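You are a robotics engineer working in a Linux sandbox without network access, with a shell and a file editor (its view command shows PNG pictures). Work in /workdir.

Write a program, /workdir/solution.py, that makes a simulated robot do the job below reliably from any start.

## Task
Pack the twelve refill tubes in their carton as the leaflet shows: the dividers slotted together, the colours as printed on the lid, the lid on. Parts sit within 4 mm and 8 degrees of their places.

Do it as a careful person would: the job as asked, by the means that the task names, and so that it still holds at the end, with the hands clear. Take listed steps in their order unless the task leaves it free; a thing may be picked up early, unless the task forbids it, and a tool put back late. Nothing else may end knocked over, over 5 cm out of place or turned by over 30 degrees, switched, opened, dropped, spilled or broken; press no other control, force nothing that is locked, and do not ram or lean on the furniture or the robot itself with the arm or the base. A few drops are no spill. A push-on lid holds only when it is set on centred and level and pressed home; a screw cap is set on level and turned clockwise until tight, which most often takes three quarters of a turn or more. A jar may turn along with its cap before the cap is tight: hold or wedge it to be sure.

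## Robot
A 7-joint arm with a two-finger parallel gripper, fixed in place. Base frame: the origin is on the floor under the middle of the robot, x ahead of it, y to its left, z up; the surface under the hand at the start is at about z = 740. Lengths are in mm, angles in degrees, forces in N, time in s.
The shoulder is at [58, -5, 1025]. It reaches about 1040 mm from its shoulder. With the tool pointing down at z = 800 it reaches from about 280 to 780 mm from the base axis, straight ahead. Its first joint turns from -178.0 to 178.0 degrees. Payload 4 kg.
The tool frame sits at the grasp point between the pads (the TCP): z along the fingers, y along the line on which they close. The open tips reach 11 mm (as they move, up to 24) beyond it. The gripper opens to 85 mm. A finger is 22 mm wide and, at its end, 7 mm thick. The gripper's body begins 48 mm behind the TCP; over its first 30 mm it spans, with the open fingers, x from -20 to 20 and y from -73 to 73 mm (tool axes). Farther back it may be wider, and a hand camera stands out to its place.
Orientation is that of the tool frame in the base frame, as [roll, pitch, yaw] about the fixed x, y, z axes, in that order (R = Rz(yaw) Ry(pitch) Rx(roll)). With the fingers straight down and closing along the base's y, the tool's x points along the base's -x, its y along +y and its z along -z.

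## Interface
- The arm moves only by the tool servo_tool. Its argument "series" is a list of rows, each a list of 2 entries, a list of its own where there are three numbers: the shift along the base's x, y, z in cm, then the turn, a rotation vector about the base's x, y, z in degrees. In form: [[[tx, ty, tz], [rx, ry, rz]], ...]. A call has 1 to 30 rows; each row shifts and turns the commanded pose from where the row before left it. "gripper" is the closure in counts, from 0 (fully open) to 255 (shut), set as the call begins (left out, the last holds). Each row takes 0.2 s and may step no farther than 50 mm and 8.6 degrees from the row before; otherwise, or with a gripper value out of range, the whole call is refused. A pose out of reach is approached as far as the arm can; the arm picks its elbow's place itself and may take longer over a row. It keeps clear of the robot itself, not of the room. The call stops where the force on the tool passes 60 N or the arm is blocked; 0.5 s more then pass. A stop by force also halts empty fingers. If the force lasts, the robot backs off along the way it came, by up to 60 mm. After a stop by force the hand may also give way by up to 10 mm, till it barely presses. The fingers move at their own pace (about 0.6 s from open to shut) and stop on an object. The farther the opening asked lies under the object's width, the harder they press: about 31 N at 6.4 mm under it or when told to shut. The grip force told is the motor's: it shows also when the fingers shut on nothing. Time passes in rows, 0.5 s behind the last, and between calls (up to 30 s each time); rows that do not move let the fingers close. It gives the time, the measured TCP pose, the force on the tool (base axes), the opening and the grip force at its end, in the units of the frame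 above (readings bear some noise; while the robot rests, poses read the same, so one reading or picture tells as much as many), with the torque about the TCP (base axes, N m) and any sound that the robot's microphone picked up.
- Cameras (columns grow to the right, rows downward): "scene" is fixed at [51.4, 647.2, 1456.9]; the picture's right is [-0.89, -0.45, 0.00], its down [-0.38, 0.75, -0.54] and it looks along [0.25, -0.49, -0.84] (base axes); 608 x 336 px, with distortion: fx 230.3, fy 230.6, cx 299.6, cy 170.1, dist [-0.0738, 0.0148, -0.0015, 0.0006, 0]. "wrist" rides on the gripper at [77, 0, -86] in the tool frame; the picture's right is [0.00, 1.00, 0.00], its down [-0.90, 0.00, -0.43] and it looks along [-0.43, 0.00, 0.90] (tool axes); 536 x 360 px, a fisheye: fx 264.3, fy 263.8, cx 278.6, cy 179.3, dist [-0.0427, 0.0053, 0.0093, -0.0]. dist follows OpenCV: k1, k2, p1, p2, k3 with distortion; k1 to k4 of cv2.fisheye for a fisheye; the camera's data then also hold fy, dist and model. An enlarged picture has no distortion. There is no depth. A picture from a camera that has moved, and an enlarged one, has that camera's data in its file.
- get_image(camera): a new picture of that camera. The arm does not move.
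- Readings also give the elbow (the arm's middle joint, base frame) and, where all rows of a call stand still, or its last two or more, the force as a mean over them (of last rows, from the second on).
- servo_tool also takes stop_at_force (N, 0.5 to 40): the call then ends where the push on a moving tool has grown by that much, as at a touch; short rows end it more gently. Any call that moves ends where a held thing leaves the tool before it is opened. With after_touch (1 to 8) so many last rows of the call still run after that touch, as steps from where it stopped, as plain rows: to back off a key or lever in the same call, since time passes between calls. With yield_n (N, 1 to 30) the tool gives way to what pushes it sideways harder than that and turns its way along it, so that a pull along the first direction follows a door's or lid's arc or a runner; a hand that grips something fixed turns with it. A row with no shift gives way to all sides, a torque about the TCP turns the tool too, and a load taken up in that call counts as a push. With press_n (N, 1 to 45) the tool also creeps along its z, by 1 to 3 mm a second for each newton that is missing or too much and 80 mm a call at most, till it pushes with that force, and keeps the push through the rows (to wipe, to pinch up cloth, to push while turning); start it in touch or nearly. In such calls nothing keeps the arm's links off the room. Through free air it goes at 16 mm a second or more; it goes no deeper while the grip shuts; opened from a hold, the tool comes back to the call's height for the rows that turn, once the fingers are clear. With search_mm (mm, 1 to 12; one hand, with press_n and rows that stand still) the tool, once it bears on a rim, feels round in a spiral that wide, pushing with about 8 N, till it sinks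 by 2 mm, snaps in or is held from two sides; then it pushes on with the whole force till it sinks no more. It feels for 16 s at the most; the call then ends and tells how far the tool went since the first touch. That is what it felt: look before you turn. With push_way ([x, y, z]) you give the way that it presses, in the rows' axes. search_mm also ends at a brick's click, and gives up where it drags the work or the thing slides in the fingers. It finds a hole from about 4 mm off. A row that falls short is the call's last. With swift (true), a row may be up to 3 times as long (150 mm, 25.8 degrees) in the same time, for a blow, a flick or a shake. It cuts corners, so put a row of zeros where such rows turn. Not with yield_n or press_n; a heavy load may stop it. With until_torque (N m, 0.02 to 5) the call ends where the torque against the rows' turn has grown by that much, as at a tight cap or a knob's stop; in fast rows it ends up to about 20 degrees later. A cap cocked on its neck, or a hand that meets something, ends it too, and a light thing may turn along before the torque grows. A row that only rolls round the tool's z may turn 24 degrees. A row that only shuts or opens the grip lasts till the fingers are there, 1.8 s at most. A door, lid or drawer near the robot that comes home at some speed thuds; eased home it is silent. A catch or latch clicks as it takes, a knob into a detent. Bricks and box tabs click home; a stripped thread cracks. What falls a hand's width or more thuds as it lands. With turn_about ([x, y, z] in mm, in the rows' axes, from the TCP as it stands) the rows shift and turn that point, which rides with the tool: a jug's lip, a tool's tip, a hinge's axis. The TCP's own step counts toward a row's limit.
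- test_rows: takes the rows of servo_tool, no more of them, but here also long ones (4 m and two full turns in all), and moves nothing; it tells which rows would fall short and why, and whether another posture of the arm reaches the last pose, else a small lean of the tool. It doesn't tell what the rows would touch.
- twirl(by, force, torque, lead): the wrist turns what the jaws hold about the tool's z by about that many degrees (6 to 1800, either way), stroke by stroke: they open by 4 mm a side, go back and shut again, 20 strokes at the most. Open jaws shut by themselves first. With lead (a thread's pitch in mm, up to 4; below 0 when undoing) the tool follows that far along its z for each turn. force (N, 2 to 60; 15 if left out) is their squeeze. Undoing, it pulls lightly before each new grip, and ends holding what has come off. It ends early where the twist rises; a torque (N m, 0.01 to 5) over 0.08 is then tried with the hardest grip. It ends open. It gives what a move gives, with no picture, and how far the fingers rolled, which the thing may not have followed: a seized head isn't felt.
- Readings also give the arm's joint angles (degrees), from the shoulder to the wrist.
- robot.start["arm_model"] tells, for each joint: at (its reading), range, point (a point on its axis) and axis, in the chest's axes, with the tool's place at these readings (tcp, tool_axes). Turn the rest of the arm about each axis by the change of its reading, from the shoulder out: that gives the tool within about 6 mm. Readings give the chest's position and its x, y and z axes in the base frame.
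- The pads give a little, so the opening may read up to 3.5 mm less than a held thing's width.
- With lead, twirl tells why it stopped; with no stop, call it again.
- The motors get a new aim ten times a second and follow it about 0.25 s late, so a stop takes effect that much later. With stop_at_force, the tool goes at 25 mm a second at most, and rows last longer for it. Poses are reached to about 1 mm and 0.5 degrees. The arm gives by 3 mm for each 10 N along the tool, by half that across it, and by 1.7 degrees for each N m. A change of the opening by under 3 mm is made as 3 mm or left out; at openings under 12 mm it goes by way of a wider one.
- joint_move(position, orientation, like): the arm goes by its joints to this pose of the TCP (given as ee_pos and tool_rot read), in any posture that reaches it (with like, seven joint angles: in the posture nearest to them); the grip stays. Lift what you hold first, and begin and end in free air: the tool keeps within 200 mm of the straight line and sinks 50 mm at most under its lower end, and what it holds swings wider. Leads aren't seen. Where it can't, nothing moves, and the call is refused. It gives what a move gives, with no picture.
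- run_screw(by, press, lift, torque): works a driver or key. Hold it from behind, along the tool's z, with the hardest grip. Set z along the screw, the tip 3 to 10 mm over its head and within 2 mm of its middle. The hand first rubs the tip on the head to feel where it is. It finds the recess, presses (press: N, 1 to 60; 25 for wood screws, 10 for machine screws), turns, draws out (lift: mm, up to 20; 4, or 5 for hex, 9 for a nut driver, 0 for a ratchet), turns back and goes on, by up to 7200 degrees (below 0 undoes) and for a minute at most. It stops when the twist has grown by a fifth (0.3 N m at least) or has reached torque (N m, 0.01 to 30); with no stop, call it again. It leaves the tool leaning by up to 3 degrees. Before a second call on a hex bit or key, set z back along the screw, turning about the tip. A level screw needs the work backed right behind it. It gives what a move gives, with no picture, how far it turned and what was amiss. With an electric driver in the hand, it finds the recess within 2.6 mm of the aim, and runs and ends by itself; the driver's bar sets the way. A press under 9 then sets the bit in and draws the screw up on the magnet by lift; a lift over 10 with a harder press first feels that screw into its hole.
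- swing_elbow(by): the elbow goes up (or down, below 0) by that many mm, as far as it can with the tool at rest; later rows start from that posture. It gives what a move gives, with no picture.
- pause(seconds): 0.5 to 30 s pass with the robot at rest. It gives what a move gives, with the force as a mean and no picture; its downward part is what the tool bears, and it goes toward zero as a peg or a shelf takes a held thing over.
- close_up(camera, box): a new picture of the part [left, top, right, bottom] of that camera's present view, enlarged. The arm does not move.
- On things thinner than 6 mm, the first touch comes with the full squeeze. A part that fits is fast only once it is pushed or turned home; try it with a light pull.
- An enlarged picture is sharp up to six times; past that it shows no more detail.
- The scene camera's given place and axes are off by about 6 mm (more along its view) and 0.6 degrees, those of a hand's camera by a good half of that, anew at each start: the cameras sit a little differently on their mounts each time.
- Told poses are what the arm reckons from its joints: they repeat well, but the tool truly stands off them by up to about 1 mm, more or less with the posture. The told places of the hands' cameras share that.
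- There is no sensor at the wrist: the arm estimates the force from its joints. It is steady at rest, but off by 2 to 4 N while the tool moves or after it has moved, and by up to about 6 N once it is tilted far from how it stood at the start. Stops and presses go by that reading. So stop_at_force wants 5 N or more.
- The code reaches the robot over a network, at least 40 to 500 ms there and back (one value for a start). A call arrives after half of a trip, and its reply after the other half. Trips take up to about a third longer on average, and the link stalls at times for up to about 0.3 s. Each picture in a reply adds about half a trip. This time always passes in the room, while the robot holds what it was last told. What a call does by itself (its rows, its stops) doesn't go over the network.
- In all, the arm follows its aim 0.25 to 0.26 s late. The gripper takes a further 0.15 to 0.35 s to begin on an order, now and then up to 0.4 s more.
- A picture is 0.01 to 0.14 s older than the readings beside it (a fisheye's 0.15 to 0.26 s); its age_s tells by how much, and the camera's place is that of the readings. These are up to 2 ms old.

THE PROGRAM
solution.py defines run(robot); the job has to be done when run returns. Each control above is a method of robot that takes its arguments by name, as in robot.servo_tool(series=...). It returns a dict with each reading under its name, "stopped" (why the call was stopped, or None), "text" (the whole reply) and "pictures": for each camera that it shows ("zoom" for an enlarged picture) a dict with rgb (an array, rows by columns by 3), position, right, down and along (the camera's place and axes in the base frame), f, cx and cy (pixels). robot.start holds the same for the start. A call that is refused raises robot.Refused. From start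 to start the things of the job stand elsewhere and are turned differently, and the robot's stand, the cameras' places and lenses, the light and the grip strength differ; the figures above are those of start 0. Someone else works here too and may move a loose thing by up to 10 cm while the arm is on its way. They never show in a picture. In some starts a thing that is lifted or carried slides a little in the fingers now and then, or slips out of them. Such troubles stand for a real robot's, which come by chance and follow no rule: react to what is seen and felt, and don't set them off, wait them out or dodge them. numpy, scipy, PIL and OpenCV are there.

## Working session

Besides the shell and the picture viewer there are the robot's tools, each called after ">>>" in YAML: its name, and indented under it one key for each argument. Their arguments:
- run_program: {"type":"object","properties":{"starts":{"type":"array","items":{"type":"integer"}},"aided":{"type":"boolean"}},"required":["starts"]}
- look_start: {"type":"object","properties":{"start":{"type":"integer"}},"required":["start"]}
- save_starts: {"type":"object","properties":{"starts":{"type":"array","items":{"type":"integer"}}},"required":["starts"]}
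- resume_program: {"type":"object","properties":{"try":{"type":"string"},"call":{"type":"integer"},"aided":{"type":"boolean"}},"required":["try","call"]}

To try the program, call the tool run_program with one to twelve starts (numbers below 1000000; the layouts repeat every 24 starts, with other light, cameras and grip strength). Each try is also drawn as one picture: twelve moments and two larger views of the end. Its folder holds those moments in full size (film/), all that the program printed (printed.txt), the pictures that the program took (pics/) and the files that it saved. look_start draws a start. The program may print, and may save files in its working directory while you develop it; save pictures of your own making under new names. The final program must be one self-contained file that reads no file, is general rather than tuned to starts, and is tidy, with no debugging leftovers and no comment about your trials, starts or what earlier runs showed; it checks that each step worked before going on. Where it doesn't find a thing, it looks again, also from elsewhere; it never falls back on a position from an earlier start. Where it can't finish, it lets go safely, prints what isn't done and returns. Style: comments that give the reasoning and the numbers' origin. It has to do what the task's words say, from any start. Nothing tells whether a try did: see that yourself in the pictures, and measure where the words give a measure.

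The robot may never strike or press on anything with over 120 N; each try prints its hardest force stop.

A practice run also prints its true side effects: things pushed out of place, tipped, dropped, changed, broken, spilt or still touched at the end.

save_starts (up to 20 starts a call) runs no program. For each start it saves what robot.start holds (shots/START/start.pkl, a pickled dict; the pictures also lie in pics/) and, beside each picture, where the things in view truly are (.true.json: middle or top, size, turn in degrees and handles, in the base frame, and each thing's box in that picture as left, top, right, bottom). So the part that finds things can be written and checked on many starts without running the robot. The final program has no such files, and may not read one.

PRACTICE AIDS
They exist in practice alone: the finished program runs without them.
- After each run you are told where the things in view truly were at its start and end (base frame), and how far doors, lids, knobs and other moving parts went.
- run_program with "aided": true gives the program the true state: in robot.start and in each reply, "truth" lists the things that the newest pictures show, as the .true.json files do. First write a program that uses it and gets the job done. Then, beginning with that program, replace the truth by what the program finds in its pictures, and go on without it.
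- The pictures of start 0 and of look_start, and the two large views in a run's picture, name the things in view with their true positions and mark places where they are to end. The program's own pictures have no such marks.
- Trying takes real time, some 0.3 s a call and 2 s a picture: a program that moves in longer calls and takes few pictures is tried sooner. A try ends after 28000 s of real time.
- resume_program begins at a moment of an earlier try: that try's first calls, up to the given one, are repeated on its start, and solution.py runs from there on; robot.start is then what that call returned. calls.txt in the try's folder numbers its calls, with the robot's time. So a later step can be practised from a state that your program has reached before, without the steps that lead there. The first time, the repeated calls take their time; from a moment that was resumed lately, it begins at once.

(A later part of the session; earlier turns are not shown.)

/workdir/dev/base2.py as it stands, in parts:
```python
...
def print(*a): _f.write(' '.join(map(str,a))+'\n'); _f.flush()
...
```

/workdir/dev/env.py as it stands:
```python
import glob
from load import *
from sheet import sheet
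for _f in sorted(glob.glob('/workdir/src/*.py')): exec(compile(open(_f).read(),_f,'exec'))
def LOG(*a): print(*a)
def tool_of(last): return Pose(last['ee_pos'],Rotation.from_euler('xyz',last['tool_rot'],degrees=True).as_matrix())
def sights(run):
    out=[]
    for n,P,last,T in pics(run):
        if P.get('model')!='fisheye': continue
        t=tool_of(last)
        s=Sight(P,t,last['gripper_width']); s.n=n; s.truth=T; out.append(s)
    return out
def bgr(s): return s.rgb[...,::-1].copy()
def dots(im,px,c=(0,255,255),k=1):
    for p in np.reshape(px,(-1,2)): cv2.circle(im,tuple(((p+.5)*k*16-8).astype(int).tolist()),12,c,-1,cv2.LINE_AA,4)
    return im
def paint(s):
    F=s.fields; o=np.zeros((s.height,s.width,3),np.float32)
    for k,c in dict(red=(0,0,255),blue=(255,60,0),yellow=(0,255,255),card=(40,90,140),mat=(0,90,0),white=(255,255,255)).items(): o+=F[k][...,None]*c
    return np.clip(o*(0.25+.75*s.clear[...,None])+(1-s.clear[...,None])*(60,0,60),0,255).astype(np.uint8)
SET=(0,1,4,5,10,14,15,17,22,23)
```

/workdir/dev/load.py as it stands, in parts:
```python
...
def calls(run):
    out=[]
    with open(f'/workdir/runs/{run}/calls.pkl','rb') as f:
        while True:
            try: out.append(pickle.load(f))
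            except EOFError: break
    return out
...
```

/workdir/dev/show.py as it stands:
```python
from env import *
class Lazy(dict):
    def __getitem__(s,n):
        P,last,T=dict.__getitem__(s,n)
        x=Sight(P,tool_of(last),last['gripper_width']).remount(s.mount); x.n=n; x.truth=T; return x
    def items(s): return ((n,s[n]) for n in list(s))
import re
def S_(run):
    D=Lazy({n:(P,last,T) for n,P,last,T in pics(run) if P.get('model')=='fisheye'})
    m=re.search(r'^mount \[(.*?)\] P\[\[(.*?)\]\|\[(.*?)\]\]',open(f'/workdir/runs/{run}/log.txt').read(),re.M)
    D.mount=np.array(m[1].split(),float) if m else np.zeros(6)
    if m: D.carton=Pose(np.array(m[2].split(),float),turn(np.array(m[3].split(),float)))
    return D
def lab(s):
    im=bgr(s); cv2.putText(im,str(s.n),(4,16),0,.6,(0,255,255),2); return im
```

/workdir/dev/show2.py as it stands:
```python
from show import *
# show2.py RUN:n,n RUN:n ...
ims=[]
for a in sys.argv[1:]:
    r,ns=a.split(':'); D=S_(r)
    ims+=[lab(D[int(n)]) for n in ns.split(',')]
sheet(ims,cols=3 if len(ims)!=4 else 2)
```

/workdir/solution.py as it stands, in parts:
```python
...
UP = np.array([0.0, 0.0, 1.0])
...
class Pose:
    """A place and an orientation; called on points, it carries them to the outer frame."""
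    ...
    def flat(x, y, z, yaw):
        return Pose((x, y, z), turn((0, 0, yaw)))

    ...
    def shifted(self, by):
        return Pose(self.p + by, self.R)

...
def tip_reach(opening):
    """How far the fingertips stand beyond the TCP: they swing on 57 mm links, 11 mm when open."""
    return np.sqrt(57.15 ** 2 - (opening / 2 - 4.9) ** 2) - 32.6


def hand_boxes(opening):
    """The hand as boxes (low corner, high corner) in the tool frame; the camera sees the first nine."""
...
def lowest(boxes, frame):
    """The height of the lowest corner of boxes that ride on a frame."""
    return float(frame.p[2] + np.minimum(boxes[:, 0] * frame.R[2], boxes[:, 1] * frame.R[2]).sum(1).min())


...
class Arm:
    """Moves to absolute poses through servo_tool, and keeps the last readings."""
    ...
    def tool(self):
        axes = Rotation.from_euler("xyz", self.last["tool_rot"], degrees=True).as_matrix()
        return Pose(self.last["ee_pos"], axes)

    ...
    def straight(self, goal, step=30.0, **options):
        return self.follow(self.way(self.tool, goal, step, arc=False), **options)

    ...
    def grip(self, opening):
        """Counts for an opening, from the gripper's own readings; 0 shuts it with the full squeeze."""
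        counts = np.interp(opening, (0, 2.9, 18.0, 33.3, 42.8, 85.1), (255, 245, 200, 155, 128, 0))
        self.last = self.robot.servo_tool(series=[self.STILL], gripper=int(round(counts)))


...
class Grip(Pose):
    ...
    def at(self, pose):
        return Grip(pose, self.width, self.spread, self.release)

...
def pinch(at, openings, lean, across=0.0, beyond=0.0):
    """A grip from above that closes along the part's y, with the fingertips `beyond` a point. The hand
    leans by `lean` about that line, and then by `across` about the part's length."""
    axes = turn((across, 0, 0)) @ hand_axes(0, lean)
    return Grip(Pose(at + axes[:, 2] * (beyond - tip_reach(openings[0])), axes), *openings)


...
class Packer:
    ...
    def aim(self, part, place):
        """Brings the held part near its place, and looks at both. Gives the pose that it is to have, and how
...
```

```bash
cd /workdir; sed -n '199,212p;245,256p' runs/017_start5/log.txt | cut -c1-220; grep -n PRINT runs/017_start5/log.txt | head -20; cd dev; python3 - <<'E'
from show import *
C=calls('017_start5')
for n,name,kw,r in C:
    if 98<=n<=125 and r.get('truth'):
        print(n,[(t['name'],t.get('centre'),t.get('yaw'),t.get('size'),t.get('tilt')) for t in r['truth'] if 'divider' in t['name']])
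E
```

```text
TAKE short divider P[[416.8 345.1 742.1]|[90.  -3.1 -3.1]] False
  #106 servo 1 grip=109 t221 399.8 363.0 926.4 | -179 0 126 F 1 0 0 w 48.6 g0 q 21 38 -42 85 26 66 58 
  #107 servo 20  t226 417.5 365.2 859.2 | 179 0 -3 F 1 0 0 w 48.3 g0 q 41 38 -5 88 4 54 -52 
  #108 get_image wrist
  #109 servo 2  t227 418.5 364.8 859.5 | 179 0 -4 F 0 0 0 w 48.3 g0 q 42 38 -5 88 4 53 -53 
  #110 servo 26 stop=8 t233 418.0 364.6 762.8 | -179 0 -3 F 0 0 0 w 48.3 g0 q 42 47 -4 92 5 40 -53 
  #111 get_image wrist
  fit short divider [-0.55  0.    0.4 ] [-0.   -0.01  0.  ] [22  8  1 11] [24 16  4 11] True
  #112 servo 1 grip=255 t235 419.0 365.8 766.6 | -179 0 -3 F 0 -1 6 w 0.00 g14 q 42 46 -4 92 5 41 -53 
  #113 servo 1 grip=109 t237 419.1 366.1 766.3 | -179 0 -3 F 1 0 0 w 49.3 g0 q 42 47 -4 92 5 41 -53 
  #114 servo 9  t240 418.3 365.6 847.0 | -179 0 -3 F 1 -1 -1 w 49.3 g0 q 42 39 -5 89 4 51 -52 
PRINT Again: the fingers closed to 0 mm on the short divider
  #115 servo 13  t243 486.2 73.8 1061.4 | -179 -20 9 F -2 0 0 w 49.3 g0 q 8 3 -1 104 0 51 0 
  #116 get_image wrist
TAKE short divider P[[416.9 344.4 742.5]|[90.  -3.2 -3.2]] False
  #128 servo 20  t273 418.5 365.0 860.5 | -179 0 -3 F 0 0 0 w 49.3 g0 q 58 38 21 89 -16 55 -36 
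  #129 get_image wrist
  #130 servo 2  t275 418.1 364.1 861.1 | -179 0 -3 F 0 0 0 w 49.3 g0 q 58 38 21 89 -16 54 -36 
  #131 servo 26 stop=8 t280 417.6 364.2 762.5 | -180 0 -4 F 0 0 0 w 49.3 g0 q 56 47 18 93 -20 42 -32 
  #132 get_image wrist
  fit short divider [-0.42  0.    0.07] [0.   0.01 0.  ] [22 16  1 11] [24 16  1 11] True
  #133 servo 1 grip=255 t283 419.6 364.0 766.8 | -179 0 -4 F 0 -1 8 w 0.00 g14 q 56 47 18 93 -20 42 -32 
  #134 servo 1 grip=109 t285 419.7 364.2 766.5 | -179 0 -4 F 0 0 0 w 48.6 g0 q 56 47 18 92 -20 43 -32 
  #135 servo 9  t287 417.6 364.6 846.3 | 179 0 -4 F 0 0 0 w 49.3 g0 q 58 40 21 89 -16 53 -35 
PRINT Again: the fingers closed to 0 mm on the short divider
  #136 servo 13  t291 486.4 74.7 1061.5 | -180 -20 10 F 0 0 0 w 48.6 g0 q 36 2 28 104 -2 52 2 
165:PRINT Again: the short divider slipped out of the fingers
210:PRINT Again: the fingers closed to 0 mm on the short divider
255:PRINT Again: the fingers closed to 0 mm on the short divider
312:PRINT Again: the short divider slipped out of the fingers
357:PRINT Again: the fingers closed to 0 mm on the short divider
401:PRINT Again: the fingers closed to 0 mm on the short divider
444:PRINT Again: the short divider slipped out of the fingers
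489:PRINT Again: the fingers closed to 0 mm on the short divider
532:PRINT Again: the short divider was not between the fingers
577:PRINT Again: the fingers closed to 0 mm on the short divider
622:PRINT Again: the fingers closed to 0 mm on the short divider
623:PRINT Stopped: a short divider would not go in
626:PRINT Not packed: short divider, long divider, red tube, red tube, red tube, red tube, blue tube, blue tube, blue tube, blue tube, yellow tube, yellow tube, yellow tube, yellow tube, lid
98 [('short divider', [589.0, 72.0, 763.0], 7.0, [100.0, 3.0, 40.0], 0), ('short divider', [584.0, 116.0, 763.0], 7.0, [100.0, 3.0, 40.0], 0), ('short divider', [579.0, 159.0, 763.0], 6.0, [100.0, 3.0, 40.0], 0), ('short divider', [574.0, 203.0, 763.0], 7.0, [100.0, 3.0, 40.0], 0), ('short divider', [418.0, 365.0, 741.0], -4.0, [100.0, 3.0, 40.0], 90), ('long divider', [496.0, 469.0, 770.0], -81.0, [259.0, 3.0, 40.0], 0)]
99 [('short divider', [589.0, 72.0, 763.0], 7.0, [100.0, 3.0, 40.0], 0), ('short divider', [584.0, 116.0, 763.0], 7.0, [100.0, 3.0, 40.0], 0), ('short divider', [579.0, 159.0, 763.0], 6.0, [100.0, 3.0, 40.0], 0), ('short divider', [574.0, 203.0, 763.0], 7.0, [100.0, 3.0, 40.0], 0), ('short divider', [418.0, 365.0, 741.0], -4.0, [100.0, 3.0, 40.0], 90), ('long divider', [496.0, 469.0, 770.0], -81.0, [259.0, 3.0, 40.0], 0)]
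100 [('short divider', [589.0, 72.0, 763.0], 7.0, [100.0, 3.0, 40.0], 0), ('short divider', [584.0, 116.0, 763.0], 7.0, [100.0, 3.0, 40.0], 0), ('short divider', [579.0, 159.0, 763.0], 6.0, [100.0, 3.0, 40.0], 0), ('short divider', [574.0, 203.0, 763.0], 7.0, [100.0, 3.0, 40.0], 0), ('short divider', [418.0, 365.0, 741.0], -4.0, [100.0, 3.0, 40.0], 90), ('long divider', [496.0, 469.0, 770.0], -81.0, [259.0, 3.0, 40.0], 0)]
101 [('short divider', [589.0, 72.0, 763.0], 7.0, [100.0, 3.0, 40.0], 0), ('short divider', [584.0, 116.0, 763.0], 7.0, [100.0, 3.0, 40.0], 0), ('short divider', [579.0, 159.0, 763.0], 6.0, [100.0, 3.0, 40.0], 0), ('short divider', [574.0, 203.0, 763.0], 7.0, [100.0, 3.0, 40.0], 0), ('short divider', [418.0, 365.0, 741.0], -4.0, [100.0, 3.0, 40.0], 90), ('long divider', [496.0, 469.0, 770.0], -81.0, [259.0, 3.0, 40.0], 0)]
102 [('short divider', [589.0, 72.0, 763.0], 7.0, [100.0, 3.0, 40.0], 0), ('short divider', [584.0, 116.0, 763.0], 7.0, [100.0, 3.0, 40.0], 0), ('short divider', [579.0, 159.0, 763.0], 6.0, [100.0, 3.0, 40.0], 0), ('short divider', [574.0, 203.0, 763.0], 7.0, [100.0, 3.0, 40.0], 0), ('short divider', [418.0, 365.0, 741.0], -4.0, [100.0, 3.0, 40.0], 90), ('long divider', [496.0, 469.0, 770.0], -81.0, [259.0, 3.0, 40.0], 0)]
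103 [('short divider', [589.0, 72.0, 763.0], 7.0, [100.0, 3.0, 40.0], 0), ('short divider', [584.0, 116.0, 763.0], 7.0, [100.0, 3.0, 40.0], 0), ('short divider', [579.0, 159.0, 763.0], 6.0, [100.0, 3.0, 40.0], 0), ('short divider', [574.0, 203.0, 763.0], 7.0, [100.0, 3.0, 40.0], 0), ('short divider', [418.0, 365.0, 741.0], -4.0, [100.0, 3.0, 40.0], 90), ('long divider', [496.0, 469.0, 770.0], -81.0, [259.0, 3.0, 40.0], 0)]
104 [('short divider', [589.0, 72.0, 763.0], 7.0, [100.0, 3.0, 40.0], 0), ('short divider', [584.0, 116.0, 763.0], 7.0, [100.0, 3.0, 40.0], 0), ('short divider', [579.0, 159.0, 763.0], 6.0, [100.0, 3.0, 40.0], 0), ('short divider', [574.0, 203.0, 763.0], 7.0, [100.0, 3.0, 40.0], 0), ('short divider', [418.0, 365.0, 741.0], -4.0, [100.0, 3.0, 40.0], 90), ('long divider', [496.0, 469.0, 770.0], -81.0, [259.0, 3.0, 40.0], 0)]
105 [('short divider', [589.0, 72.0, 763.0], 7.0, [100.0, 3.0, 40.0], 0), ('short divider', [584.0, 116.0, 763.0], 7.0, [100.0, 3.0, 40.0], 0), ('short divider', [579.0, 159.0, 763.0], 6.0, [100.0, 3.0, 40.0], 0), ('short divider', [574.0, 203.0, 763.0], 7.0, [100.0, 3.0, 40.0], 0), ('short divider', [418.0, 365.0, 741.0], -4.0, [100.0, 3.0, 40.0], 90), ('long divider', [496.0, 469.0, 770.0], -81.0, [259.0, 3.0, 40.0], 0)]
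106 [('short divider', [589.0, 72.0, 763.0], 7.0, [100.0, 3.0, 40.0], 0), ('short divider', [584.0, 116.0, 763.0], 7.0, [100.0, 3.0, 40.0], 0), ('short divider', [579.0, 159.0, 763.0], 6.0, [100.0, 3.0, 40.0], 0), ('short divider', [574.0, 203.0, 763.0], 7.0, [100.0, 3.0, 40.0], 0), ('short divider', [418.0, 365.0, 741.0], -4.0, [100.0, 3.0, 40.0], 90), ('long divider', [496.0, 469.0, 770.0], -81.0, [259.0, 3.0, 40.0], 0)]
107 [('short divider', [589.0, 72.0, 763.0], 7.0, [100.0, 3.0, 40.0], 0), ('short divider', [584.0, 116.0, 763.0], 7.0, [100.0, 3.0, 40.0], 0), ('short divider', [579.0, 159.0, 763.0], 6.0, [100.0, 3.0, 40.0], 0), ('short divider', [574.0, 203.0, 763.0], 7.0, [100.0, 3.0, 40.0], 0), ('short divider', [418.0, 365.0, 741.0], -4.0, [100.0, 3.0, 40.0], 90), ('long divider', [496.0, 469.0, 770.0], -81.0, [259.0, 3.0, 40.0], 0)]
108 [('short divider', [589.0, 72.0, 763.0], 7.0, [100.0, 3.0, 40.0], 0), ('short divider', [584.0, 116.0, 763.0], 7.0, [100.0, 3.0, 40.0], 0), ('short divider', [579.0, 159.0, 763.0], 6.0, [100.0, 3.0, 40.0], 0), ('short divider', [574.0, 203.0, 763.0], 7.0, [100.0, 3.0, 40.0], 0), ('short divider', [418.0, 365.0, 741.0], -4.0, [100.0, 3.0, 40.0], 90), ('long divider', [496.0, 469.0, 770.0], -81.0, [259.0, 3.0, 40.0], 0)]
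109 [('short divider', [589.0, 72.0, 763.0], 7.0, [100.0, 3.0, 40.0], 0), ('short divider', [584.0, 116.0, 763.0], 7.0, [100.0, 3.0, 40.0], 0), ('short divider', [579.0, 159.0, 763.0], 6.0, [100.0, 3.0, 40.0], 0), ('short divider', [574.0, 203.0, 763.0], 7.0, [100.0, 3.0, 40.0], 0), ('short divider', [418.0, 365.0, 741.0], -4.0, [100.0, 3.0, 40.0], 90), ('long divider', [496.0, 469.0, 770.0], -81.0, [259.0, 3.0, 40.0], 0)]
110 [('short divider', [589.0, 72.0, 763.0], 7.0, [100.0, 3.0, 40.0], 0), ('short divider', [584.0, 116.0, 763.0], 7.0, [100.0, 3.0, 40.0], 0), ('short divider', [579.0, 159.0, 763.0], 6.0, [100.0, 3.0, 40.0], 0), ('short divider', [574.0, 203.0, 763.0], 7.0, [100.0, 3.0, 40.0], 0), ('short divider', [418.0, 365.0, 741.0], -4.0, [100.0, 3.0, 40.0], 90), ('long divider', [496.0, 469.0, 770.0], -81.0, [259.0, 3.0, 40.0], 0)]
111 [('short divider', [589.0, 72.0, 763.0], 7.0, [100.0, 3.0, 40.0], 0), ('short divider', [584.0, 116.0, 763.0], 7.0, [100.0, 3.0, 40.0], 0), ('short divider', [579.0, 159.0, 763.0], 6.0, [100.0, 3.0, 40.0], 0), ('short divider', [574.0, 203.0, 763.0], 7.0, [100.0, 3.0, 40.0], 0), ('short divider', [418.0, 365.0, 741.0], -4.0, [100.0, 3.0, 40.0], 90), ('long divider', [496.0, 469.0, 770.0], -81.0, [259.0, 3.0, 40.0], 0)]
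112 [('short divider', [589.0, 72.0, 763.0], 7.0, [100.0, 3.0, 40.0], 0), ('short divider', [584.0, 116.0, 763.0], 7.0, [100.0, 3.0, 40.0], 0), ('short divider', [579.0, 159.0, 763.0], 6.0, [100.0, 3.0, 40.0], 0), ('short divider', [574.0, 203.0, 763.0], 7.0, [100.0, 3.0, 40.0], 0), ('short divider', [418.0, 365.0, 741.0], -4.0, [100.0, 3.0, 40.0], 90), ('long divider', [496.0, 469.0, 770.0], -81.0, [259.0, 3.0, 40.0], 0)]
113 [('short divider', [589.0, 72.0, 763.0], 7.0, [100.0, 3.0, 40.0], 0), ('short divider', [584.0, 116.0, 763.0], 7.0, [100.0, 3.0, 40.0], 0), ('short divider', [579.0, 159.0, 763.0], 6.0, [100.0, 3.0, 40.0], 0), ('short divider', [574.0, 203.0, 763.0], 7.0, [100.0, 3.0, 40.0], 0), ('short divider', [418.0, 365.0, 741.0], -4.0, [100.0, 3.0, 40.0], 90), ('long divider', [496.0, 469.0, 770.0], -81.0, [259.0, 3.0, 40.0], 0)]
114 [('short divider', [589.0, 72.0, 763.0], 7.0, [100.0, 3.0, 40.0], 0), ('short divider', [584.0, 116.0, 763.0], 7.0, [100.0, 3.0, 40.0], 0), ('short divider', [579.0, 159.0, 763.0], 6.0, [100.0, 3.0, 40.0], 0), ('short divider', [574.0, 203.0, 763.0], 7.0, [100.0, 3.0, 40.0], 0), ('short divider', [418.0, 365.0, 741.0], -4.0, [100.0, 3.0, 40.0], 90), ('long divider', [496.0, 469.0, 770.0], -81.0, [259.0, 3.0, 40.0], 0)]
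115 [('short divider', [589.0, 72.0, 763.0], 7.0, [100.0, 3.0, 40.0], 0), ('short divider', [584.0, 116.0, 763.0], 7.0, [100.0, 3.0, 40.0], 0), ('short divider', [579.0, 159.0, 763.0], 6.0, [100.0, 3.0, 40.0], 0), ('short divider', [574.0, 203.0, 763.0], 7.0, [100.0, 3.0, 40.0], 0), ('short divider', [418.0, 365.0, 741.0], -4.0, [100.0, 3.0, 40.0], 90), ('long divider', [496.0, 469.0, 770.0], -81.0, [259.0, 3.0, 40.0], 0)]
116 [('short divider', [589.0, 72.0, 763.0], 7.0, [100.0, 3.0, 40.0], 0), ('short divider', [584.0, 116.0, 763.0], 7.0, [100.0, 3.0, 40.0], 0), ('short divider', [579.0, 159.0, 763.0], 6.0, [100.0, 3.0, 40.0], 0), ('short divider', [574.0, 203.0, 763.0], 7.0, [100.0, 3.0, 40.0], 0), ('short divider', [418.0, 365.0, 741.0], -4.0, [100.0, 3.0, 40.0], 90), ('long divider', [496.0, 469.0, 770.0], -81.0, [259.0, 3.0, 40.0], 0)]
117 [('short divider', [589.0, 72.0, 763.0], 7.0, [100.0, 3.0, 40.0], 0), ('short divider', [584.0, 116.0, 763.0], 7.0, [100.0, 3.0, 40.0], 0), ('short divider', [579.0, 159.0, 763.0], 6.0, [100.0, 3.0, 40.0], 0), ('short divider', [574.0, 203.0, 763.0], 7.0, [100.0, 3.0, 40.0], 0), ('short divider', [418.0, 365.0, 741.0], -4.0, [100.0, 3.0, 40.0], 90), ('long divider', [496.0, 469.0, 770.0], -81.0, [259.0, 3.0, 40.0], 0)]
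118 [('short divider', [589.0, 72.0, 763.0], 7.0, [100.0, 3.0, 40.0], 0), ('short divider', [584.0, 116.0, 763.0], 7.0, [100.0, 3.0, 40.0], 0), ('short divider', [579.0, 159.0, 763.0], 6.0, [100.0, 3.0, 40.0], 0), ('short divider', [574.0, 203.0, 763.0], 7.0, [100.0, 3.0, 40.0], 0), ('short divider', [418.0, 365.0, 741.0], -4.0, [100.0, 3.0, 40.0], 90), ('long divider', [496.0, 469.0, 770.0], -81.0, [259.0, 3.0, 40.0], 0)]
119 [('short divider', [589.0, 72.0, 763.0], 7.0, [100.0, 3.0, 40.0], 0), ('short divider', [584.0, 116.0, 763.0], 7.0, [100.0, 3.0, 40.0], 0), ('short divider', [579.0, 159.0, 763.0], 6.0, [100.0, 3.0, 40.0], 0), ('short divider', [574.0, 203.0, 763.0], 7.0, [100.0, 3.0, 40.0], 0), ('short divider', [418.0, 365.0, 741.0], -4.0, [100.0, 3.0, 40.0], 90), ('long divider', [496.0, 469.0, 770.0], -81.0, [259.0, 3.0, 40.0], 0)]
120 [('short divider', [589.0, 72.0, 763.0], 7.0, [100.0, 3.0, 40.0], 0), ('short divider', [584.0, 116.0, 763.0], 7.0, [100.0, 3.0, 40.0], 0), ('short divider', [579.0, 159.0, 763.0], 6.0, [100.0, 3.0, 40.0], 0), ('short divider', [574.0, 203.0, 763.0], 7.0, [100.0, 3.0, 40.0], 0), ('short divider', [418.0, 365.0, 741.0], -4.0, [100.0, 3.0, 40.0], 90), ('long divider', [496.0, 469.0, 770.0], -81.0, [259.0, 3.0, 40.0], 0)]
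121 [('short divider', [589.0, 72.0, 763.0], 7.0, [100.0, 3.0, 40.0], 0), ('short divider', [584.0, 116.0, 763.0], 7.0, [100.0, 3.0, 40.0], 0), ('short divider', [579.0, 159.0, 763.0], 6.0, [100.0, 3.0, 40.0], 0), ('short divider', [574.0, 203.0, 763.0], 7.0, [100.0, 3.0, 40.0], 0), ('short divider', [418.0, 365.0, 741.0], -4.0, [100.0, 3.0, 40.0], 90), ('long divider', [496.0, 469.0, 770.0], -81.0, [259.0, 3.0, 40.0], 0)]
122 [('short divider', [589.0, 72.0, 763.0], 7.0, [100.0, 3.0, 40.0], 0), ('short divider', [584.0, 116.0, 763.0], 7.0, [100.0, 3.0, 40.0], 0), ('short divider', [579.0, 159.0, 763.0], 6.0, [100.0, 3.0, 40.0], 0), ('short divider', [574.0, 203.0, 763.0], 7.0, [100.0, 3.0, 40.0], 0), ('short divider', [418.0, 365.0, 741.0], -4.0, [100.0, 3.0, 40.0], 90), ('long divider', [496.0, 469.0, 770.0], -81.0, [259.0, 3.0, 40.0], 0)]
123 [('short divider', [589.0, 72.0, 763.0], 7.0, [100.0, 3.0, 40.0], 0), ('short divider', [584.0, 116.0, 763.0], 7.0, [100.0, 3.0, 40.0], 0), ('short divider', [579.0, 159.0, 763.0], 6.0, [100.0, 3.0, 40.0], 0), ('short divider', [574.0, 203.0, 763.0], 7.0, [100.0, 3.0, 40.0], 0), ('short divider', [418.0, 365.0, 741.0], -4.0, [100.0, 3.0, 40.0], 90), ('long divider', [496.0, 469.0, 770.0], -81.0, [259.0, 3.0, 40.0], 0)]
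124 [('short divider', [589.0, 72.0, 763.0], 7.0, [100.0, 3.0, 40.0], 0), ('short divider', [584.0, 116.0, 763.0], 7.0, [100.0, 3.0, 40.0], 0), ('short divider', [579.0, 159.0, 763.0], 6.0, [100.0, 3.0, 40.0], 0), ('short divider', [574.0, 203.0, 763.0], 7.0, [100.0, 3.0, 40.0], 0), ('short divider', [418.0, 365.0, 741.0], -4.0, [100.0, 3.0, 40.0], 90), ('long divider', [496.0, 469.0, 770.0], -81.0, [259.0, 3.0, 40.0], 0)]
125 [('short divider', [589.0, 72.0, 763.0], 7.0, [100.0, 3.0, 40.0], 0), ('short divider', [584.0, 116.0, 763.0], 7.0, [100.0, 3.0, 40.0], 0), ('short divider', [579.0, 159.0, 763.0], 6.0, [100.0, 3.0, 40.0], 0), ('short divider', [574.0, 203.0, 763.0], 7.0, [100.0, 3.0, 40.0], 0), ('short divider', [418.0, 365.0, 741.0], -4.0, [100.0, 3.0, 40.0], 90), ('long divider', [496.0, 469.0, 770.0], -81.0, [259.0, 3.0, 40.0], 0)]
```

```bash
cd /workdir; sed -n '300,312p' runs/017_start5/log.txt | cut -c1-200; ls exp; cat dev/build.sh; grep -n "^110\b\|^ *110" runs/017_start5/calls.txt | head -3; grep -n 'grip=255' runs/016_start23/log.txt | grep -v 'w 2\.\|w 31\|w 32' | cut -c1-160 | head
```

```text
plan short divider P[[346.4 414.2 770.7]|[37.5 30.9 74.5]] 4.8 [0. 0. 0.] [-37.     0.     2.45]
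plan short divider P[[371.8 543.8 770.7]|[37.5 30.9 74.5]] 27.2 [-21. -24.   0.] [26.67  7.58  6.82]
plan short divider P[[386.3 395.4 770.7]|[  6.3  64.9 156.7]] 6.3 [20.  0.  0.] [-37.     8.36   0.97]
plan short divider P[[354.9 401.6 770.7]|[  6.3  64.9 156.7]] 6.5 [20.  0.  0.] [37.    8.36  0.97]
plan short divider P[[424.4 533.4 770.7]|[ 32.5 -39.5 -95.3]] 5.0 [0. 0. 0.] [-37.     0.     2.45]
plan short divider P[[398.9 403.9 770.7]|[ 32.5 -39.5 -95.3]] 6.2 [0. 0. 0.] [37.   -0.    2.45]
plan short divider P[[501.2 530.7 770.7]|[ 37.  -31.9 -77. ]] inf None None
plan short divider P[[519.3 410.1 770.7]|[ 37.  -31.9 -77. ]] inf None None
plan short divider P[[492.  406.  770.7]|[33.1 38.5 92.9]] inf None None
plan short divider P[[474.  526.6 770.7]|[33.1 38.5 92.9]] inf None None
SET DOWN short divider P[[371.8 543.8 770.7]|[37.5 30.9 74.5]] 6.0
  #155 servo 20  t335 417.3 364.9 865.6 | 179 0 -4 F 0 0 0 w 0.00 g15 q 53 37 13 88 -9 55 -41 stopped in row 1: the held thing left the tool; the commanded pose is now the measured one
PRINT Again: the short divider slipped out of the fingers
lift.py
cd /workdir && cat src/*.py dev/rec.py > solution.py && python3 -m py_compile solution.py && echo built
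110:110 233.4 s servo_tool
231:  #119 servo 1 grip=255 t216 435.4 -480.0 817.5 | -157 27 -78 F 0 0 0 w 39.2 g21 q -66 70 -3 36 -24 94 -15 
573:  #330 servo 1 grip=255 t631 425.8 -509.9 855.9 | 179 -24 -3 F 0 0 0 w 0.00 g16 q -81 49 -31 79 4 41 55 
```

```bash
cd /workdir/dev; python3 show2.py 017_start5:108,111,132,116
```

```text
(no output)
```

View /workdir/tmp/a.png

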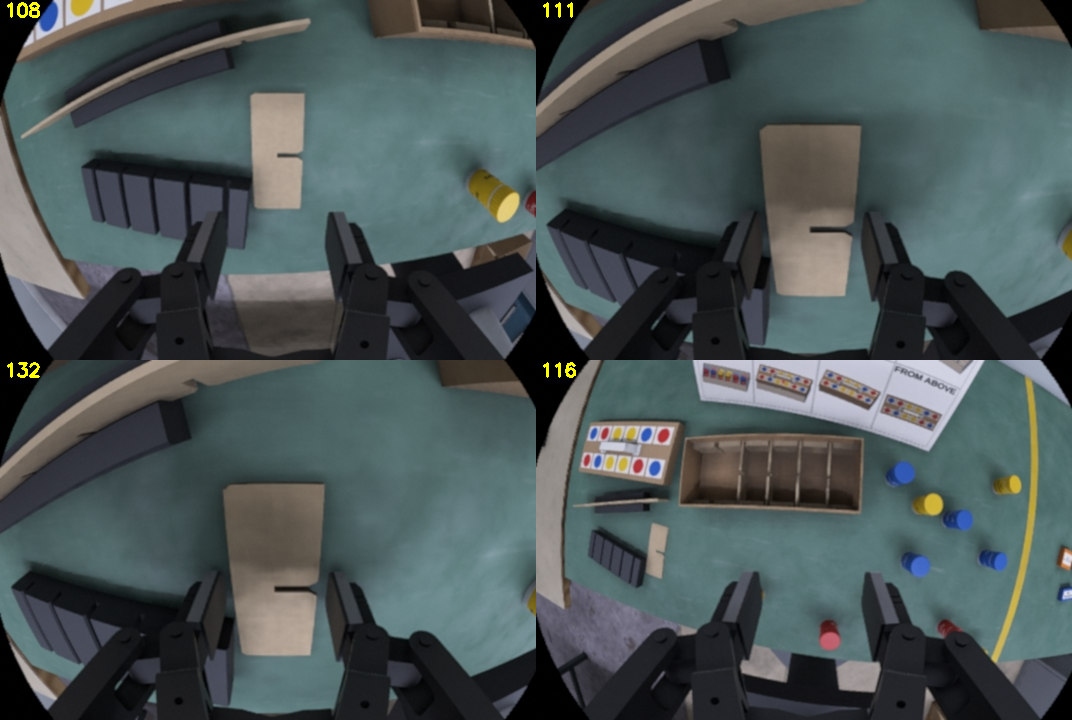

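```bash
cd /workdir; sed -n '286,296p' runs/017_start5/log.txt | cut -c1-200; cat > exp/pinch.py <<'E'
import numpy as np
Z=[[0,0,0],[0,0,0]]
def run(robot):
    last=[robot.start]
    def go(z,step=4,**k):
        d=z-last[0]['ee_pos'][2]; n=max(1,int(np.ceil(abs(d)/step)))
        xy=(np.array([418.0,364.8])-last[0]['ee_pos'][:2])/10/n
        last[0]=robot.servo_tool(series=[[[xy[0],xy[1],d/n/10],[0,0,0]]]*n+[Z],**k); return last[0]
    def show(t,r):
        print(t,r['ee_pos'],r['contact_force'],r['gripper_width'],r['gripper_force'],r['stopped'],[(x['centre'],x['yaw'],x['tilt']) for x in r.get('truth') or [] if x['name']=='short divider' and x['centre'][0]<500])
    def g(c,**k): last[0]=robot.servo_tool(series=[Z]*k.pop('n',1),gripper=c,**k); return last[0]
    for mode in ('feel','feel_soft','z760','z761','press'):
        print('==',mode)
        go(785,20)
        if mode.startswith('feel'): show('down',go(750,2,stop_at_force=8))
        elif mode[0]=='z': show('down',go(float(mode[1:]),2))
        else:
            go(764,3); last[0]=robot.servo_tool(series=[Z]*6,press_n=8); show('down',last[0])
        show('shut',g(140 if 'soft' in mode else 255))
        z=last[0]['ee_pos'][2]
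        show('up',go(z+25,5)); show('pic',{**last[0],'truth':robot.get_image(camera='wrist').get('truth')})
        go(z+2,5); show('open',g(109)); go(790,10)
E
cp exp/pinch.py solution.py
```

```text
plan short divider P[[492.  406.  770.7]|[33.1 38.5 92.9]] inf None None
plan short divider P[[474.  526.6 770.7]|[33.1 38.5 92.9]] inf None None
plan short divider P[[416.9 343.5 742.2]|[89.9 -3.5 -3.5]] 9.7 [-90.   0.   0.] [  0.    21.02 -20.  ]
TAKE short divider P[[416.9 343.5 742.2]|[89.9 -3.5 -3.5]] False
  #148 servo 20  t319 418.3 363.1 860.9 | -179 0 -4 F 1 0 0 w 48.6 g0 q 53 37 13 89 -10 53 -41 
  #149 get_image wrist
  #150 servo 2  t321 418.3 363.0 861.0 | -179 0 -4 F 1 0 0 w 48.6 g0 q 53 37 13 89 -10 54 -41 
  #151 servo 26 stop=8 t327 418.4 363.2 762.6 | 179 0 -4 F 1 -1 2 w 48.6 g0 q 52 47 11 92 -12 41 -39 
  #152 get_image wrist
  fit short divider [-0.12  0.    0.35] [-0.    0.01 -0.  ] [22 15  4 11] [24 16 11 11] True
  #153 servo 1 grip=255 t329 418.6 363.4 763.5 | 179 0 -4 F 2 0 3 w 40.0 g24 q 52 47 11 92 -12 41 -39 
```

>>> resume_program:
  try: "017_start5"
  call: 109
  aided: true

```text
start 5: the program ran to its end; ended at 292 s after 41 calls; force stops 0; side effects: none; picture: runs/018_start5/film.png
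truly, at the start (base frame, mm): tube carton middle [578.0, 160.0, 775.0], turned -83.0 degrees; short divider middle [397.0, 539.0, 770.0], turned -10.0 degrees; short divider middle [391.0, 507.0, 770.0], turned -10.0 degrees; short divider middle [385.0, 476.0, 770.0], turned -10.0 degrees; short divider middle [379.0, 445.0, 770.0], turned -10.0 degrees; short divider middle [373.0, 413.0, 770.0], turned -10.0 degrees; long divider middle [496.0, 469.0, 770.0], turned -81.0 degrees; red refill tube middle [327.0, -106.0, 770.0], turned -176.0 degrees; blue refill tube middle [513.0, -247.0, 770.0], turned 4.0 degrees; yellow refill tube middle [654.0, -257.0, 770.0], turned 115.0 degrees; yellow refill tube middle [330.0, -271.0, 770.0], turned -76.0 degrees; red refill tube middle [378.0, -48.0, 770.0], turned -41.0 degrees; blue refill tube middle [483.0, -86.0, 770.0], turned -100.0 degrees; blue refill tube middle [566.0, -150.0, 770.0], turned 49.0 degrees; red refill tube middle [371.0, -192.0, 770.0], turned 103.0 degrees; yellow refill tube middle [383.0, 157.0, 770.0], turned 157.0 degrees
truly, at the end (base frame, mm): tube carton middle [579.0, 159.0, 775.0], turned -83.0 degrees; short divider middle [589.0, 72.0, 763.0], turned 7.0 degrees; short divider middle [584.0, 116.0, 763.0], turned 7.0 degrees; short divider middle [579.0, 159.0, 763.0], turned 6.0 degrees; short divider middle [574.0, 203.0, 763.0], turned 7.0 degrees; short divider middle [417.0, 362.0, 741.0], turned -4.0 degrees; long divider middle [496.0, 469.0, 770.0], turned -81.0 degrees; red refill tube middle [327.0, -106.0, 770.0], turned -176.0 degrees; blue refill tube middle [513.0, -247.0, 770.0], turned 4.0 degrees; yellow refill tube middle [654.0, -257.0, 770.0], turned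 115.0 degrees; yellow refill tube middle [330.0, -271.0, 770.0], turned -76.0 degrees; red refill tube middle [378.0, -48.0, 770.0], turned -41.0 degrees; blue refill tube middle [483.0, -86.0, 770.0], turned -100.0 degrees; blue refill tube middle [566.0, -150.0, 770.0], turned 49.0 degrees; red refill tube middle [371.0, -192.0, 770.0], turned 103.0 degrees; yellow refill tube middle [383.0, 157.0, 770.0], turned 157.0 degrees
]
open [417.5, 364.9, 768.6] [0.9, -1.1, 0.4] 48.6 0.1 None [([417.0, 359.0, 741.0], -3.0, 90)]
== feel_soft
down [418.4, 364.9, 763.6] [1.0, -1.0, 1.2] 48.6 0.1 stopped in row 15: the force on the tool changed by as much as was asked; the commanded pose now lies on the row's line, as far along as the tool got [([417.0, 359.0, 741.0], -3.0, 90)]
shut [418.8, 364.7, 765.1] [1.3, -1.1, 4.8] 39.0 1.4 None [([418.0, 363.0, 741.0], -3.0, 90)]
up [417.0, 364.5, 788.2] [1.0, -0.4, -0.6] 38.7 0.1 None [([417.0, 364.0, 741.0], -3.0, 90)]
pic [417.0, 364.5, 788.2] [1.0, -0.4, -0.6] 38.7 0.1 None [([417.0, 364.0, 741.0], -3.0, 90)]
open [417.3, 365.1, 767.0] [0.0, 1.8, -0.2] 48.6 0.0 None [([417.0, 364.0, 741.0], -3.0, 90)]
== z760
down [418.0, 365.2, 761.1] [1.2, 0.6, 2.1] 48.6 0.3 None [([417.0, 364.0, 741.0], -3.0, 90)]
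shut [418.2, 364.4, 763.4] [1.2, -1.8, 6.2] 40.0 24.7 None [([418.0, 365.0, 741.0], -4.0, 90)]
up [417.8, 365.5, 785.4] [0.9, -0.4, -0.7] 40.0 24.7 None [([417.0, 366.0, 764.0], -4.0, 90)]
pic [417.8, 365.5, 785.4] [0.9, -0.4, -0.7] 40.0 24.7 None [([417.0, 366.0, 763.0], -4.0, 90)]
open [417.9, 365.3, 784.0] [0.7, 0.5, 0.9] 48.6 0.2 None [([417.0, 357.0, 741.0], -4.0, 90)]
== z761
down [418.7, 364.9, 763.6] [0.5, -0.5, 4.9] 49.3 1.3 None [([417.0, 357.0, 741.0], -4.0, 90)]
shut [420.1, 364.8, 766.4] [0.3, -1.0, 7.4] 0.0 14.4 None [([418.0, 359.0, 741.0], -4.0, 90)]
up [416.7, 364.6, 777.9] [1.5, 1.0, -1.1] 0.0 20.3 stopped in row 4: the held thing left the tool; the commanded pose is now the measured one [([417.0, 359.0, 741.0], -4.0, 90)]
pic [416.7, 364.6, 777.9] [1.5, 1.0, -1.1] 0.0 20.3 stopped in row 4: the held thing left the tool; the commanded pose is now the measured one [([417.0, 359.0, 741.0], -4.0, 90)]
open [418.1, 365.0, 768.1] [2.2, 0.0, 0.3] 48.6 0.1 None [([417.0, 359.0, 741.0], -4.0, 90)]
== press
down [418.4, 364.9, 762.4] [-0.7, -0.9, 7.7] 49.3 2.1 None [([418.0, 359.0, 741.0], -4.0, 90)]
shut [420.0, 364.1, 766.6] [1.0, -4.6, 16.3] 0.0 14.6 None [([419.0, 362.0, 741.0], -4.0, 90)]
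up [416.6, 364.6, 776.8] [0.4, -0.1, -0.3] 0.0 20.3 stopped in row 4: the held thing left the tool; the commanded pose is now the measured one [([417.0, 362.0, 741.0], -4.0, 90)]
pic [416.6, 364.6, 776.8] [0.4, -0.1, -0.3] 0.0 20.3 stopped in row 4: the held thing left the tool; the commanded pose is now the measured one [([417.0, 362.0, 741.0], -4.0, 90)]
open [418.2, 364.5, 768.0] [-0.2, 0.2, -0.1] 48.6 0.0 None [([417.0, 362.0, 741.0], -4.0, 90)]
```

```bash
cd /workdir; cat > exp/pinch.py <<'E'
import numpy as np
Z=[[0,0,0],[0,0,0]]
def run(robot):
    last=[robot.start]; aim=[np.array([418.,365.])]
    def div(r): return [x for x in r.get('truth') or [] if x['name']=='short divider' and x['centre'][0]<500]
    def go(z,step=4,**k):
        d=z-last[0]['ee_pos'][2]; n=max(1,int(np.ceil(abs(d)/step)))
        xy=(aim[0]-last[0]['ee_pos'][:2])/10/n
        last[0]=robot.servo_tool(series=[[[xy[0],xy[1],d/n/10],[0,0,0]]]*n+[Z],**k); return last[0]
    def show(t,r):
        print(t,r['ee_pos'][2],r['contact_force'][2],'w',r['gripper_width'],r['gripper_force'],(r['stopped'] or '')[:40],[(x['centre'],x['tilt']) for x in div(r)])
    def g(c,**k): last[0]=robot.servo_tool(series=[Z]*k.pop('n',1),gripper=c,**k); return last[0]
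    for z,c in ((760,255),(760,143),(760,149),(758.5,255),(758.5,143),(758.5,149),(761.5,143),(760,140)):
        print('==',z,c)
        d=div(robot.get_image(camera='wrist'))
        aim[0]=np.array(d[0]['centre'][:2])
        yaw=d[0]['yaw']-last[0]['tool_rot'][2]; yaw=(yaw+90)%180-90
        last[0]=robot.servo_tool(series=[[[0,0,0],[0,0,yaw/4]]]*4+[Z])
        go(785,20); go(785,20)
        go(z,2)
        show('shut',g(c))
        show('up',go(800,5))
        for _ in range(2):
            last[0]=robot.servo_tool(series=[[[0,0,1],[0,0,0]]]*2+[[[0,0,-1],[0,0,0]]]*2+[Z]*8)
        show('held',last[0])
        go(766,5); g(109); go(790,10)
E
cp exp/pinch.py solution.py
```

```text
(no output)
```

>>> resume_program:
  try: "017_start5"
  call: 109
  aided: true

```text
start 5: the program ran to its end; ended at 401 s after 96 calls; force stops 0; side effects: none; picture: runs/019_start5/film.png
truly, at the start (base frame, mm): tube carton middle [578.0, 160.0, 775.0], turned -83.0 degrees; short divider middle [397.0, 539.0, 770.0], turned -10.0 degrees; short divider middle [391.0, 507.0, 770.0], turned -10.0 degrees; short divider middle [385.0, 476.0, 770.0], turned -10.0 degrees; short divider middle [379.0, 445.0, 770.0], turned -10.0 degrees; short divider middle [373.0, 413.0, 770.0], turned -10.0 degrees; long divider middle [496.0, 469.0, 770.0], turned -81.0 degrees; red refill tube middle [327.0, -106.0, 770.0], turned -176.0 degrees; blue refill tube middle [513.0, -247.0, 770.0], turned 4.0 degrees; yellow refill tube middle [654.0, -257.0, 770.0], turned 115.0 degrees; yellow refill tube middle [330.0, -271.0, 770.0], turned -76.0 degrees; red refill tube middle [378.0, -48.0, 770.0], turned -41.0 degrees; blue refill tube middle [483.0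, -86.0, 770.0], turned -100.0 degrees; blue refill tube middle [566.0, -150.0, 770.0], turned 49.0 degrees; red refill tube middle [371.0, -192.0, 770.0], turned 103.0 degrees; yellow refill tube middle [383.0, 157.0, 770.0], turned 157.0 degrees
truly, at the end (base frame, mm): tube carton middle [579.0, 159.0, 775.0], turned -83.0 degrees; short divider middle [589.0, 72.0, 763.0], turned 7.0 degrees; short divider middle [584.0, 116.0, 763.0], turned 7.0 degrees; short divider middle [579.0, 159.0, 763.0], turned 6.0 degrees; short divider middle [574.0, 203.0, 763.0], turned 7.0 degrees; short divider middle [418.0, 356.0, 741.0], turned 3.0 degrees; long divider middle [496.0, 469.0, 770.0], turned -81.0 degrees; red refill tube middle [327.0, -106.0, 770.0], turned -176.0 degrees; blue refill tube middle [513.0, -247.0, 770.0], turned 4.0 degrees; yellow refill tube middle [654.0, -257.0, 770.0], turned 115.0 degrees; yellow refill tube middle [330.0, -271.0, 770.0], turned -76.0 degrees; red refill tube middle [378.0, -48.0, 770.0], turned -41.0 degrees; blue refill tube middle [483.0, -86.0, 770.0], turned -100.0 degrees; blue refill tube middle [566.0, -150.0, 770.0], turned 49.0 degrees; red refill tube middle [371.0, -192.0, 770.0], turned 103.0 degrees; yellow refill tube middle [383.0, 157.0, 770.0], turned 157.0 degrees
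== 760 255
shut 762.6 5.0 w 40.0 23.1  [([418.0, 366.0, 741.0], 90)]
up 796.7 -0.3 w 40.0 21.2  [([417.0, 365.0, 775.0], 90)]
held 796.9 0.8 w 0.0 20.2  [([416.0, 356.0, 741.0], 90)]
== 760 143
shut 762.4 4.4 w 40.0 7.6  [([416.0, 355.0, 741.0], 90)]
up 775.6 -0.9 w 36.8 0.1 stopped in row 4: the held thing left th [([415.0, 354.0, 741.0], 90)]
held 775.5 -0.5 w 36.8 0.0  [([415.0, 354.0, 741.0], 90)]
== 760 149
shut 762.5 4.6 w 40.0 13.7  [([415.0, 354.0, 741.0], 90)]
up 772.1 -0.9 w 33.6 0.0 stopped in row 3: the held thing left th [([416.0, 352.0, 741.0], 90)]
held 772.3 0.3 w 36.8 0.1  [([416.0, 352.0, 741.0], 90)]
== 758.5 255
shut 762.9 8.1 w 40.0 22.5  [([416.0, 353.0, 742.0], 88)]
up 795.3 0.5 w 40.0 22.5  [([415.0, 351.0, 774.0], 88)]
held 805.2 -0.2 w 30.1 0.0 stopped in row 4: the held thing left th [([419.0, 355.0, 741.0], 90)]
== 758.5 143
shut 762.6 6.8 w 40.0 9.7  [([419.0, 360.0, 741.0], 90)]
up 772.8 -0.4 w 35.8 0.1 stopped in row 4: the held thing left th [([418.0, 357.0, 741.0], 90)]
held 772.9 0.5 w 35.8 0.1  [([418.0, 357.0, 741.0], 90)]
== 758.5 149
shut 762.7 8.4 w 40.0 14.7  [([419.0, 357.0, 741.0], 90)]
up 770.0 -0.7 w 33.6 0.1 stopped in row 3: the held thing left th [([418.0, 355.0, 741.0], 90)]
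held 770.3 -0.1 w 36.8 0.0  [([418.0, 355.0, 741.0], 90)]
== 761.5 143
shut 762.6 1.9 w 40.0 7.8  [([418.0, 356.0, 741.0], 90)]
up 776.4 -0.2 w 36.8 0.2 stopped in row 4: the held thing left th [([418.0, 355.0, 741.0], 90)]
held 776.3 0.3 w 36.8 0.0  [([418.0, 355.0, 741.0], 90)]
== 760 140
shut 762.7 4.5 w 40.0 5.4  [([419.0, 355.0, 741.0], 90)]
up 774.7 -1.3 w 37.8 0.0 stopped in row 4: the held thing left th [([418.0, 356.0, 741.0], 90)]
held 774.7 1.3 w 37.8 0.1  [([418.0, 356.0, 741.0], 90)]
```

```bash
cd /workdir; cat runs/019_start5/printed.txt
```

```text
== 760 255
shut 762.6 5.0 w 40.0 23.1  [([418.0, 366.0, 741.0], 90)]
up 796.7 -0.3 w 40.0 21.2  [([417.0, 365.0, 775.0], 90)]
held 796.9 0.8 w 0.0 20.2  [([416.0, 356.0, 741.0], 90)]
== 760 143
shut 762.4 4.4 w 40.0 7.6  [([416.0, 355.0, 741.0], 90)]
up 775.6 -0.9 w 36.8 0.1 stopped in row 4: the held thing left th [([415.0, 354.0, 741.0], 90)]
held 775.5 -0.5 w 36.8 0.0  [([415.0, 354.0, 741.0], 90)]
== 760 149
shut 762.5 4.6 w 40.0 13.7  [([415.0, 354.0, 741.0], 90)]
up 772.1 -0.9 w 33.6 0.0 stopped in row 3: the held thing left th [([416.0, 352.0, 741.0], 90)]
held 772.3 0.3 w 36.8 0.1  [([416.0, 352.0, 741.0], 90)]
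== 758.5 255
shut 762.9 8.1 w 40.0 22.5  [([416.0, 353.0, 742.0], 88)]
up 795.3 0.5 w 40.0 22.5  [([415.0, 351.0, 774.0], 88)]
held 805.2 -0.2 w 30.1 0.0 stopped in row 4: the held thing left th [([419.0, 355.0, 741.0], 90)]
== 758.5 143
shut 762.6 6.8 w 40.0 9.7  [([419.0, 360.0, 741.0], 90)]
up 772.8 -0.4 w 35.8 0.1 stopped in row 4: the held thing left th [([418.0, 357.0, 741.0], 90)]
held 772.9 0.5 w 35.8 0.1  [([418.0, 357.0, 741.0], 90)]
== 758.5 149
shut 762.7 8.4 w 40.0 14.7  [([419.0, 357.0, 741.0], 90)]
up 770.0 -0.7 w 33.6 0.1 stopped in row 3: the held thing left th [([418.0, 355.0, 741.0], 90)]
held 770.3 -0.1 w 36.8 0.0  [([418.0, 355.0, 741.0], 90)]
== 761.5 143
shut 762.6 1.9 w 40.0 7.8  [([418.0, 356.0, 741.0], 90)]
up 776.4 -0.2 w 36.8 0.2 stopped in row 4: the held thing left th [([418.0, 355.0, 741.0], 90)]
held 776.3 0.3 w 36.8 0.0  [([418.0, 355.0, 741.0], 90)]
== 760 140
shut 762.7 4.5 w 40.0 5.4  [([419.0, 355.0, 741.0], 90)]
up 774.7 -1.3 w 37.8 0.0 stopped in row 4: the held thing left th [([418.0, 356.0, 741.0], 90)]
held 774.7 1.3 w 37.8 0.1  [([418.0, 356.0, 741.0], 90)]
```

```bash
cd /workdir; cat src/[a-j]*.py > exp/lib.py; cat > exp/pinch_b.py <<'E'
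def LOG(*a): pass
def run(robot):
    import builtins
    arm=Arm.__new__(Arm); arm.robot=robot; arm.last=robot.start
    class R:
        polar=staticmethod(lambda p:(0,0))
    arm.reach=R
    def div(r): return [x for x in r.get('truth') or [] if x['name']=='short divider' and x['centre'][0]<500]
    def st(): 
        d=div(arm.last); return (round(arm.opening,1), [ (*np.round(np.array(x['centre'])-arm.tool(UP*tip_reach(40)),0).astype(int).tolist(),x['tilt']) for x in d])
    for x,lean,press in ((0,0,2),(25,0,2),(0,30,2),(0,-30,2),(25,15,2),(0,8,2)):
        d=div(robot.get_image(camera='wrist'))[0]
        yaw=(d['yaw']+90)%180-90
        P=Pose.flat(*d['centre'][:2],740.3,yaw)
        g=pinch((x,0,0),(40,49,46),lean)
        g=g.at(g.shifted(UP*(-press-lowest(hand_boxes(40),g))))
        g=g.at(g.shifted((x-g(UP*22)[0],0,0)))
        T=P*g
        arm.straight(T.shifted(UP*25)); arm.straight(T.shifted(UP*25)); arm.straight(T,step=3)
        arm.grip(0); out=[st(),arm.last['contact_force'][2]]
        arm.straight(T.shifted(UP*18),step=10)
        t0=arm.last['time_s']; out.append(st())
        for k in range(12):
            arm.last=robot.servo_tool(series=[arm.STILL]*2)
            if arm.opening<35: break
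            if k%3==2: out.append(st())
        print(x,lean,press,'held %.1f'%(arm.last['time_s']-t0),out)
        arm.straight(T.shifted(UP*5),step=10); arm.grip(49); arm.straight(T.shifted(UP*30))
E
cat exp/lib.py exp/pinch_b.py > solution.py
```

```text
(no output)
```

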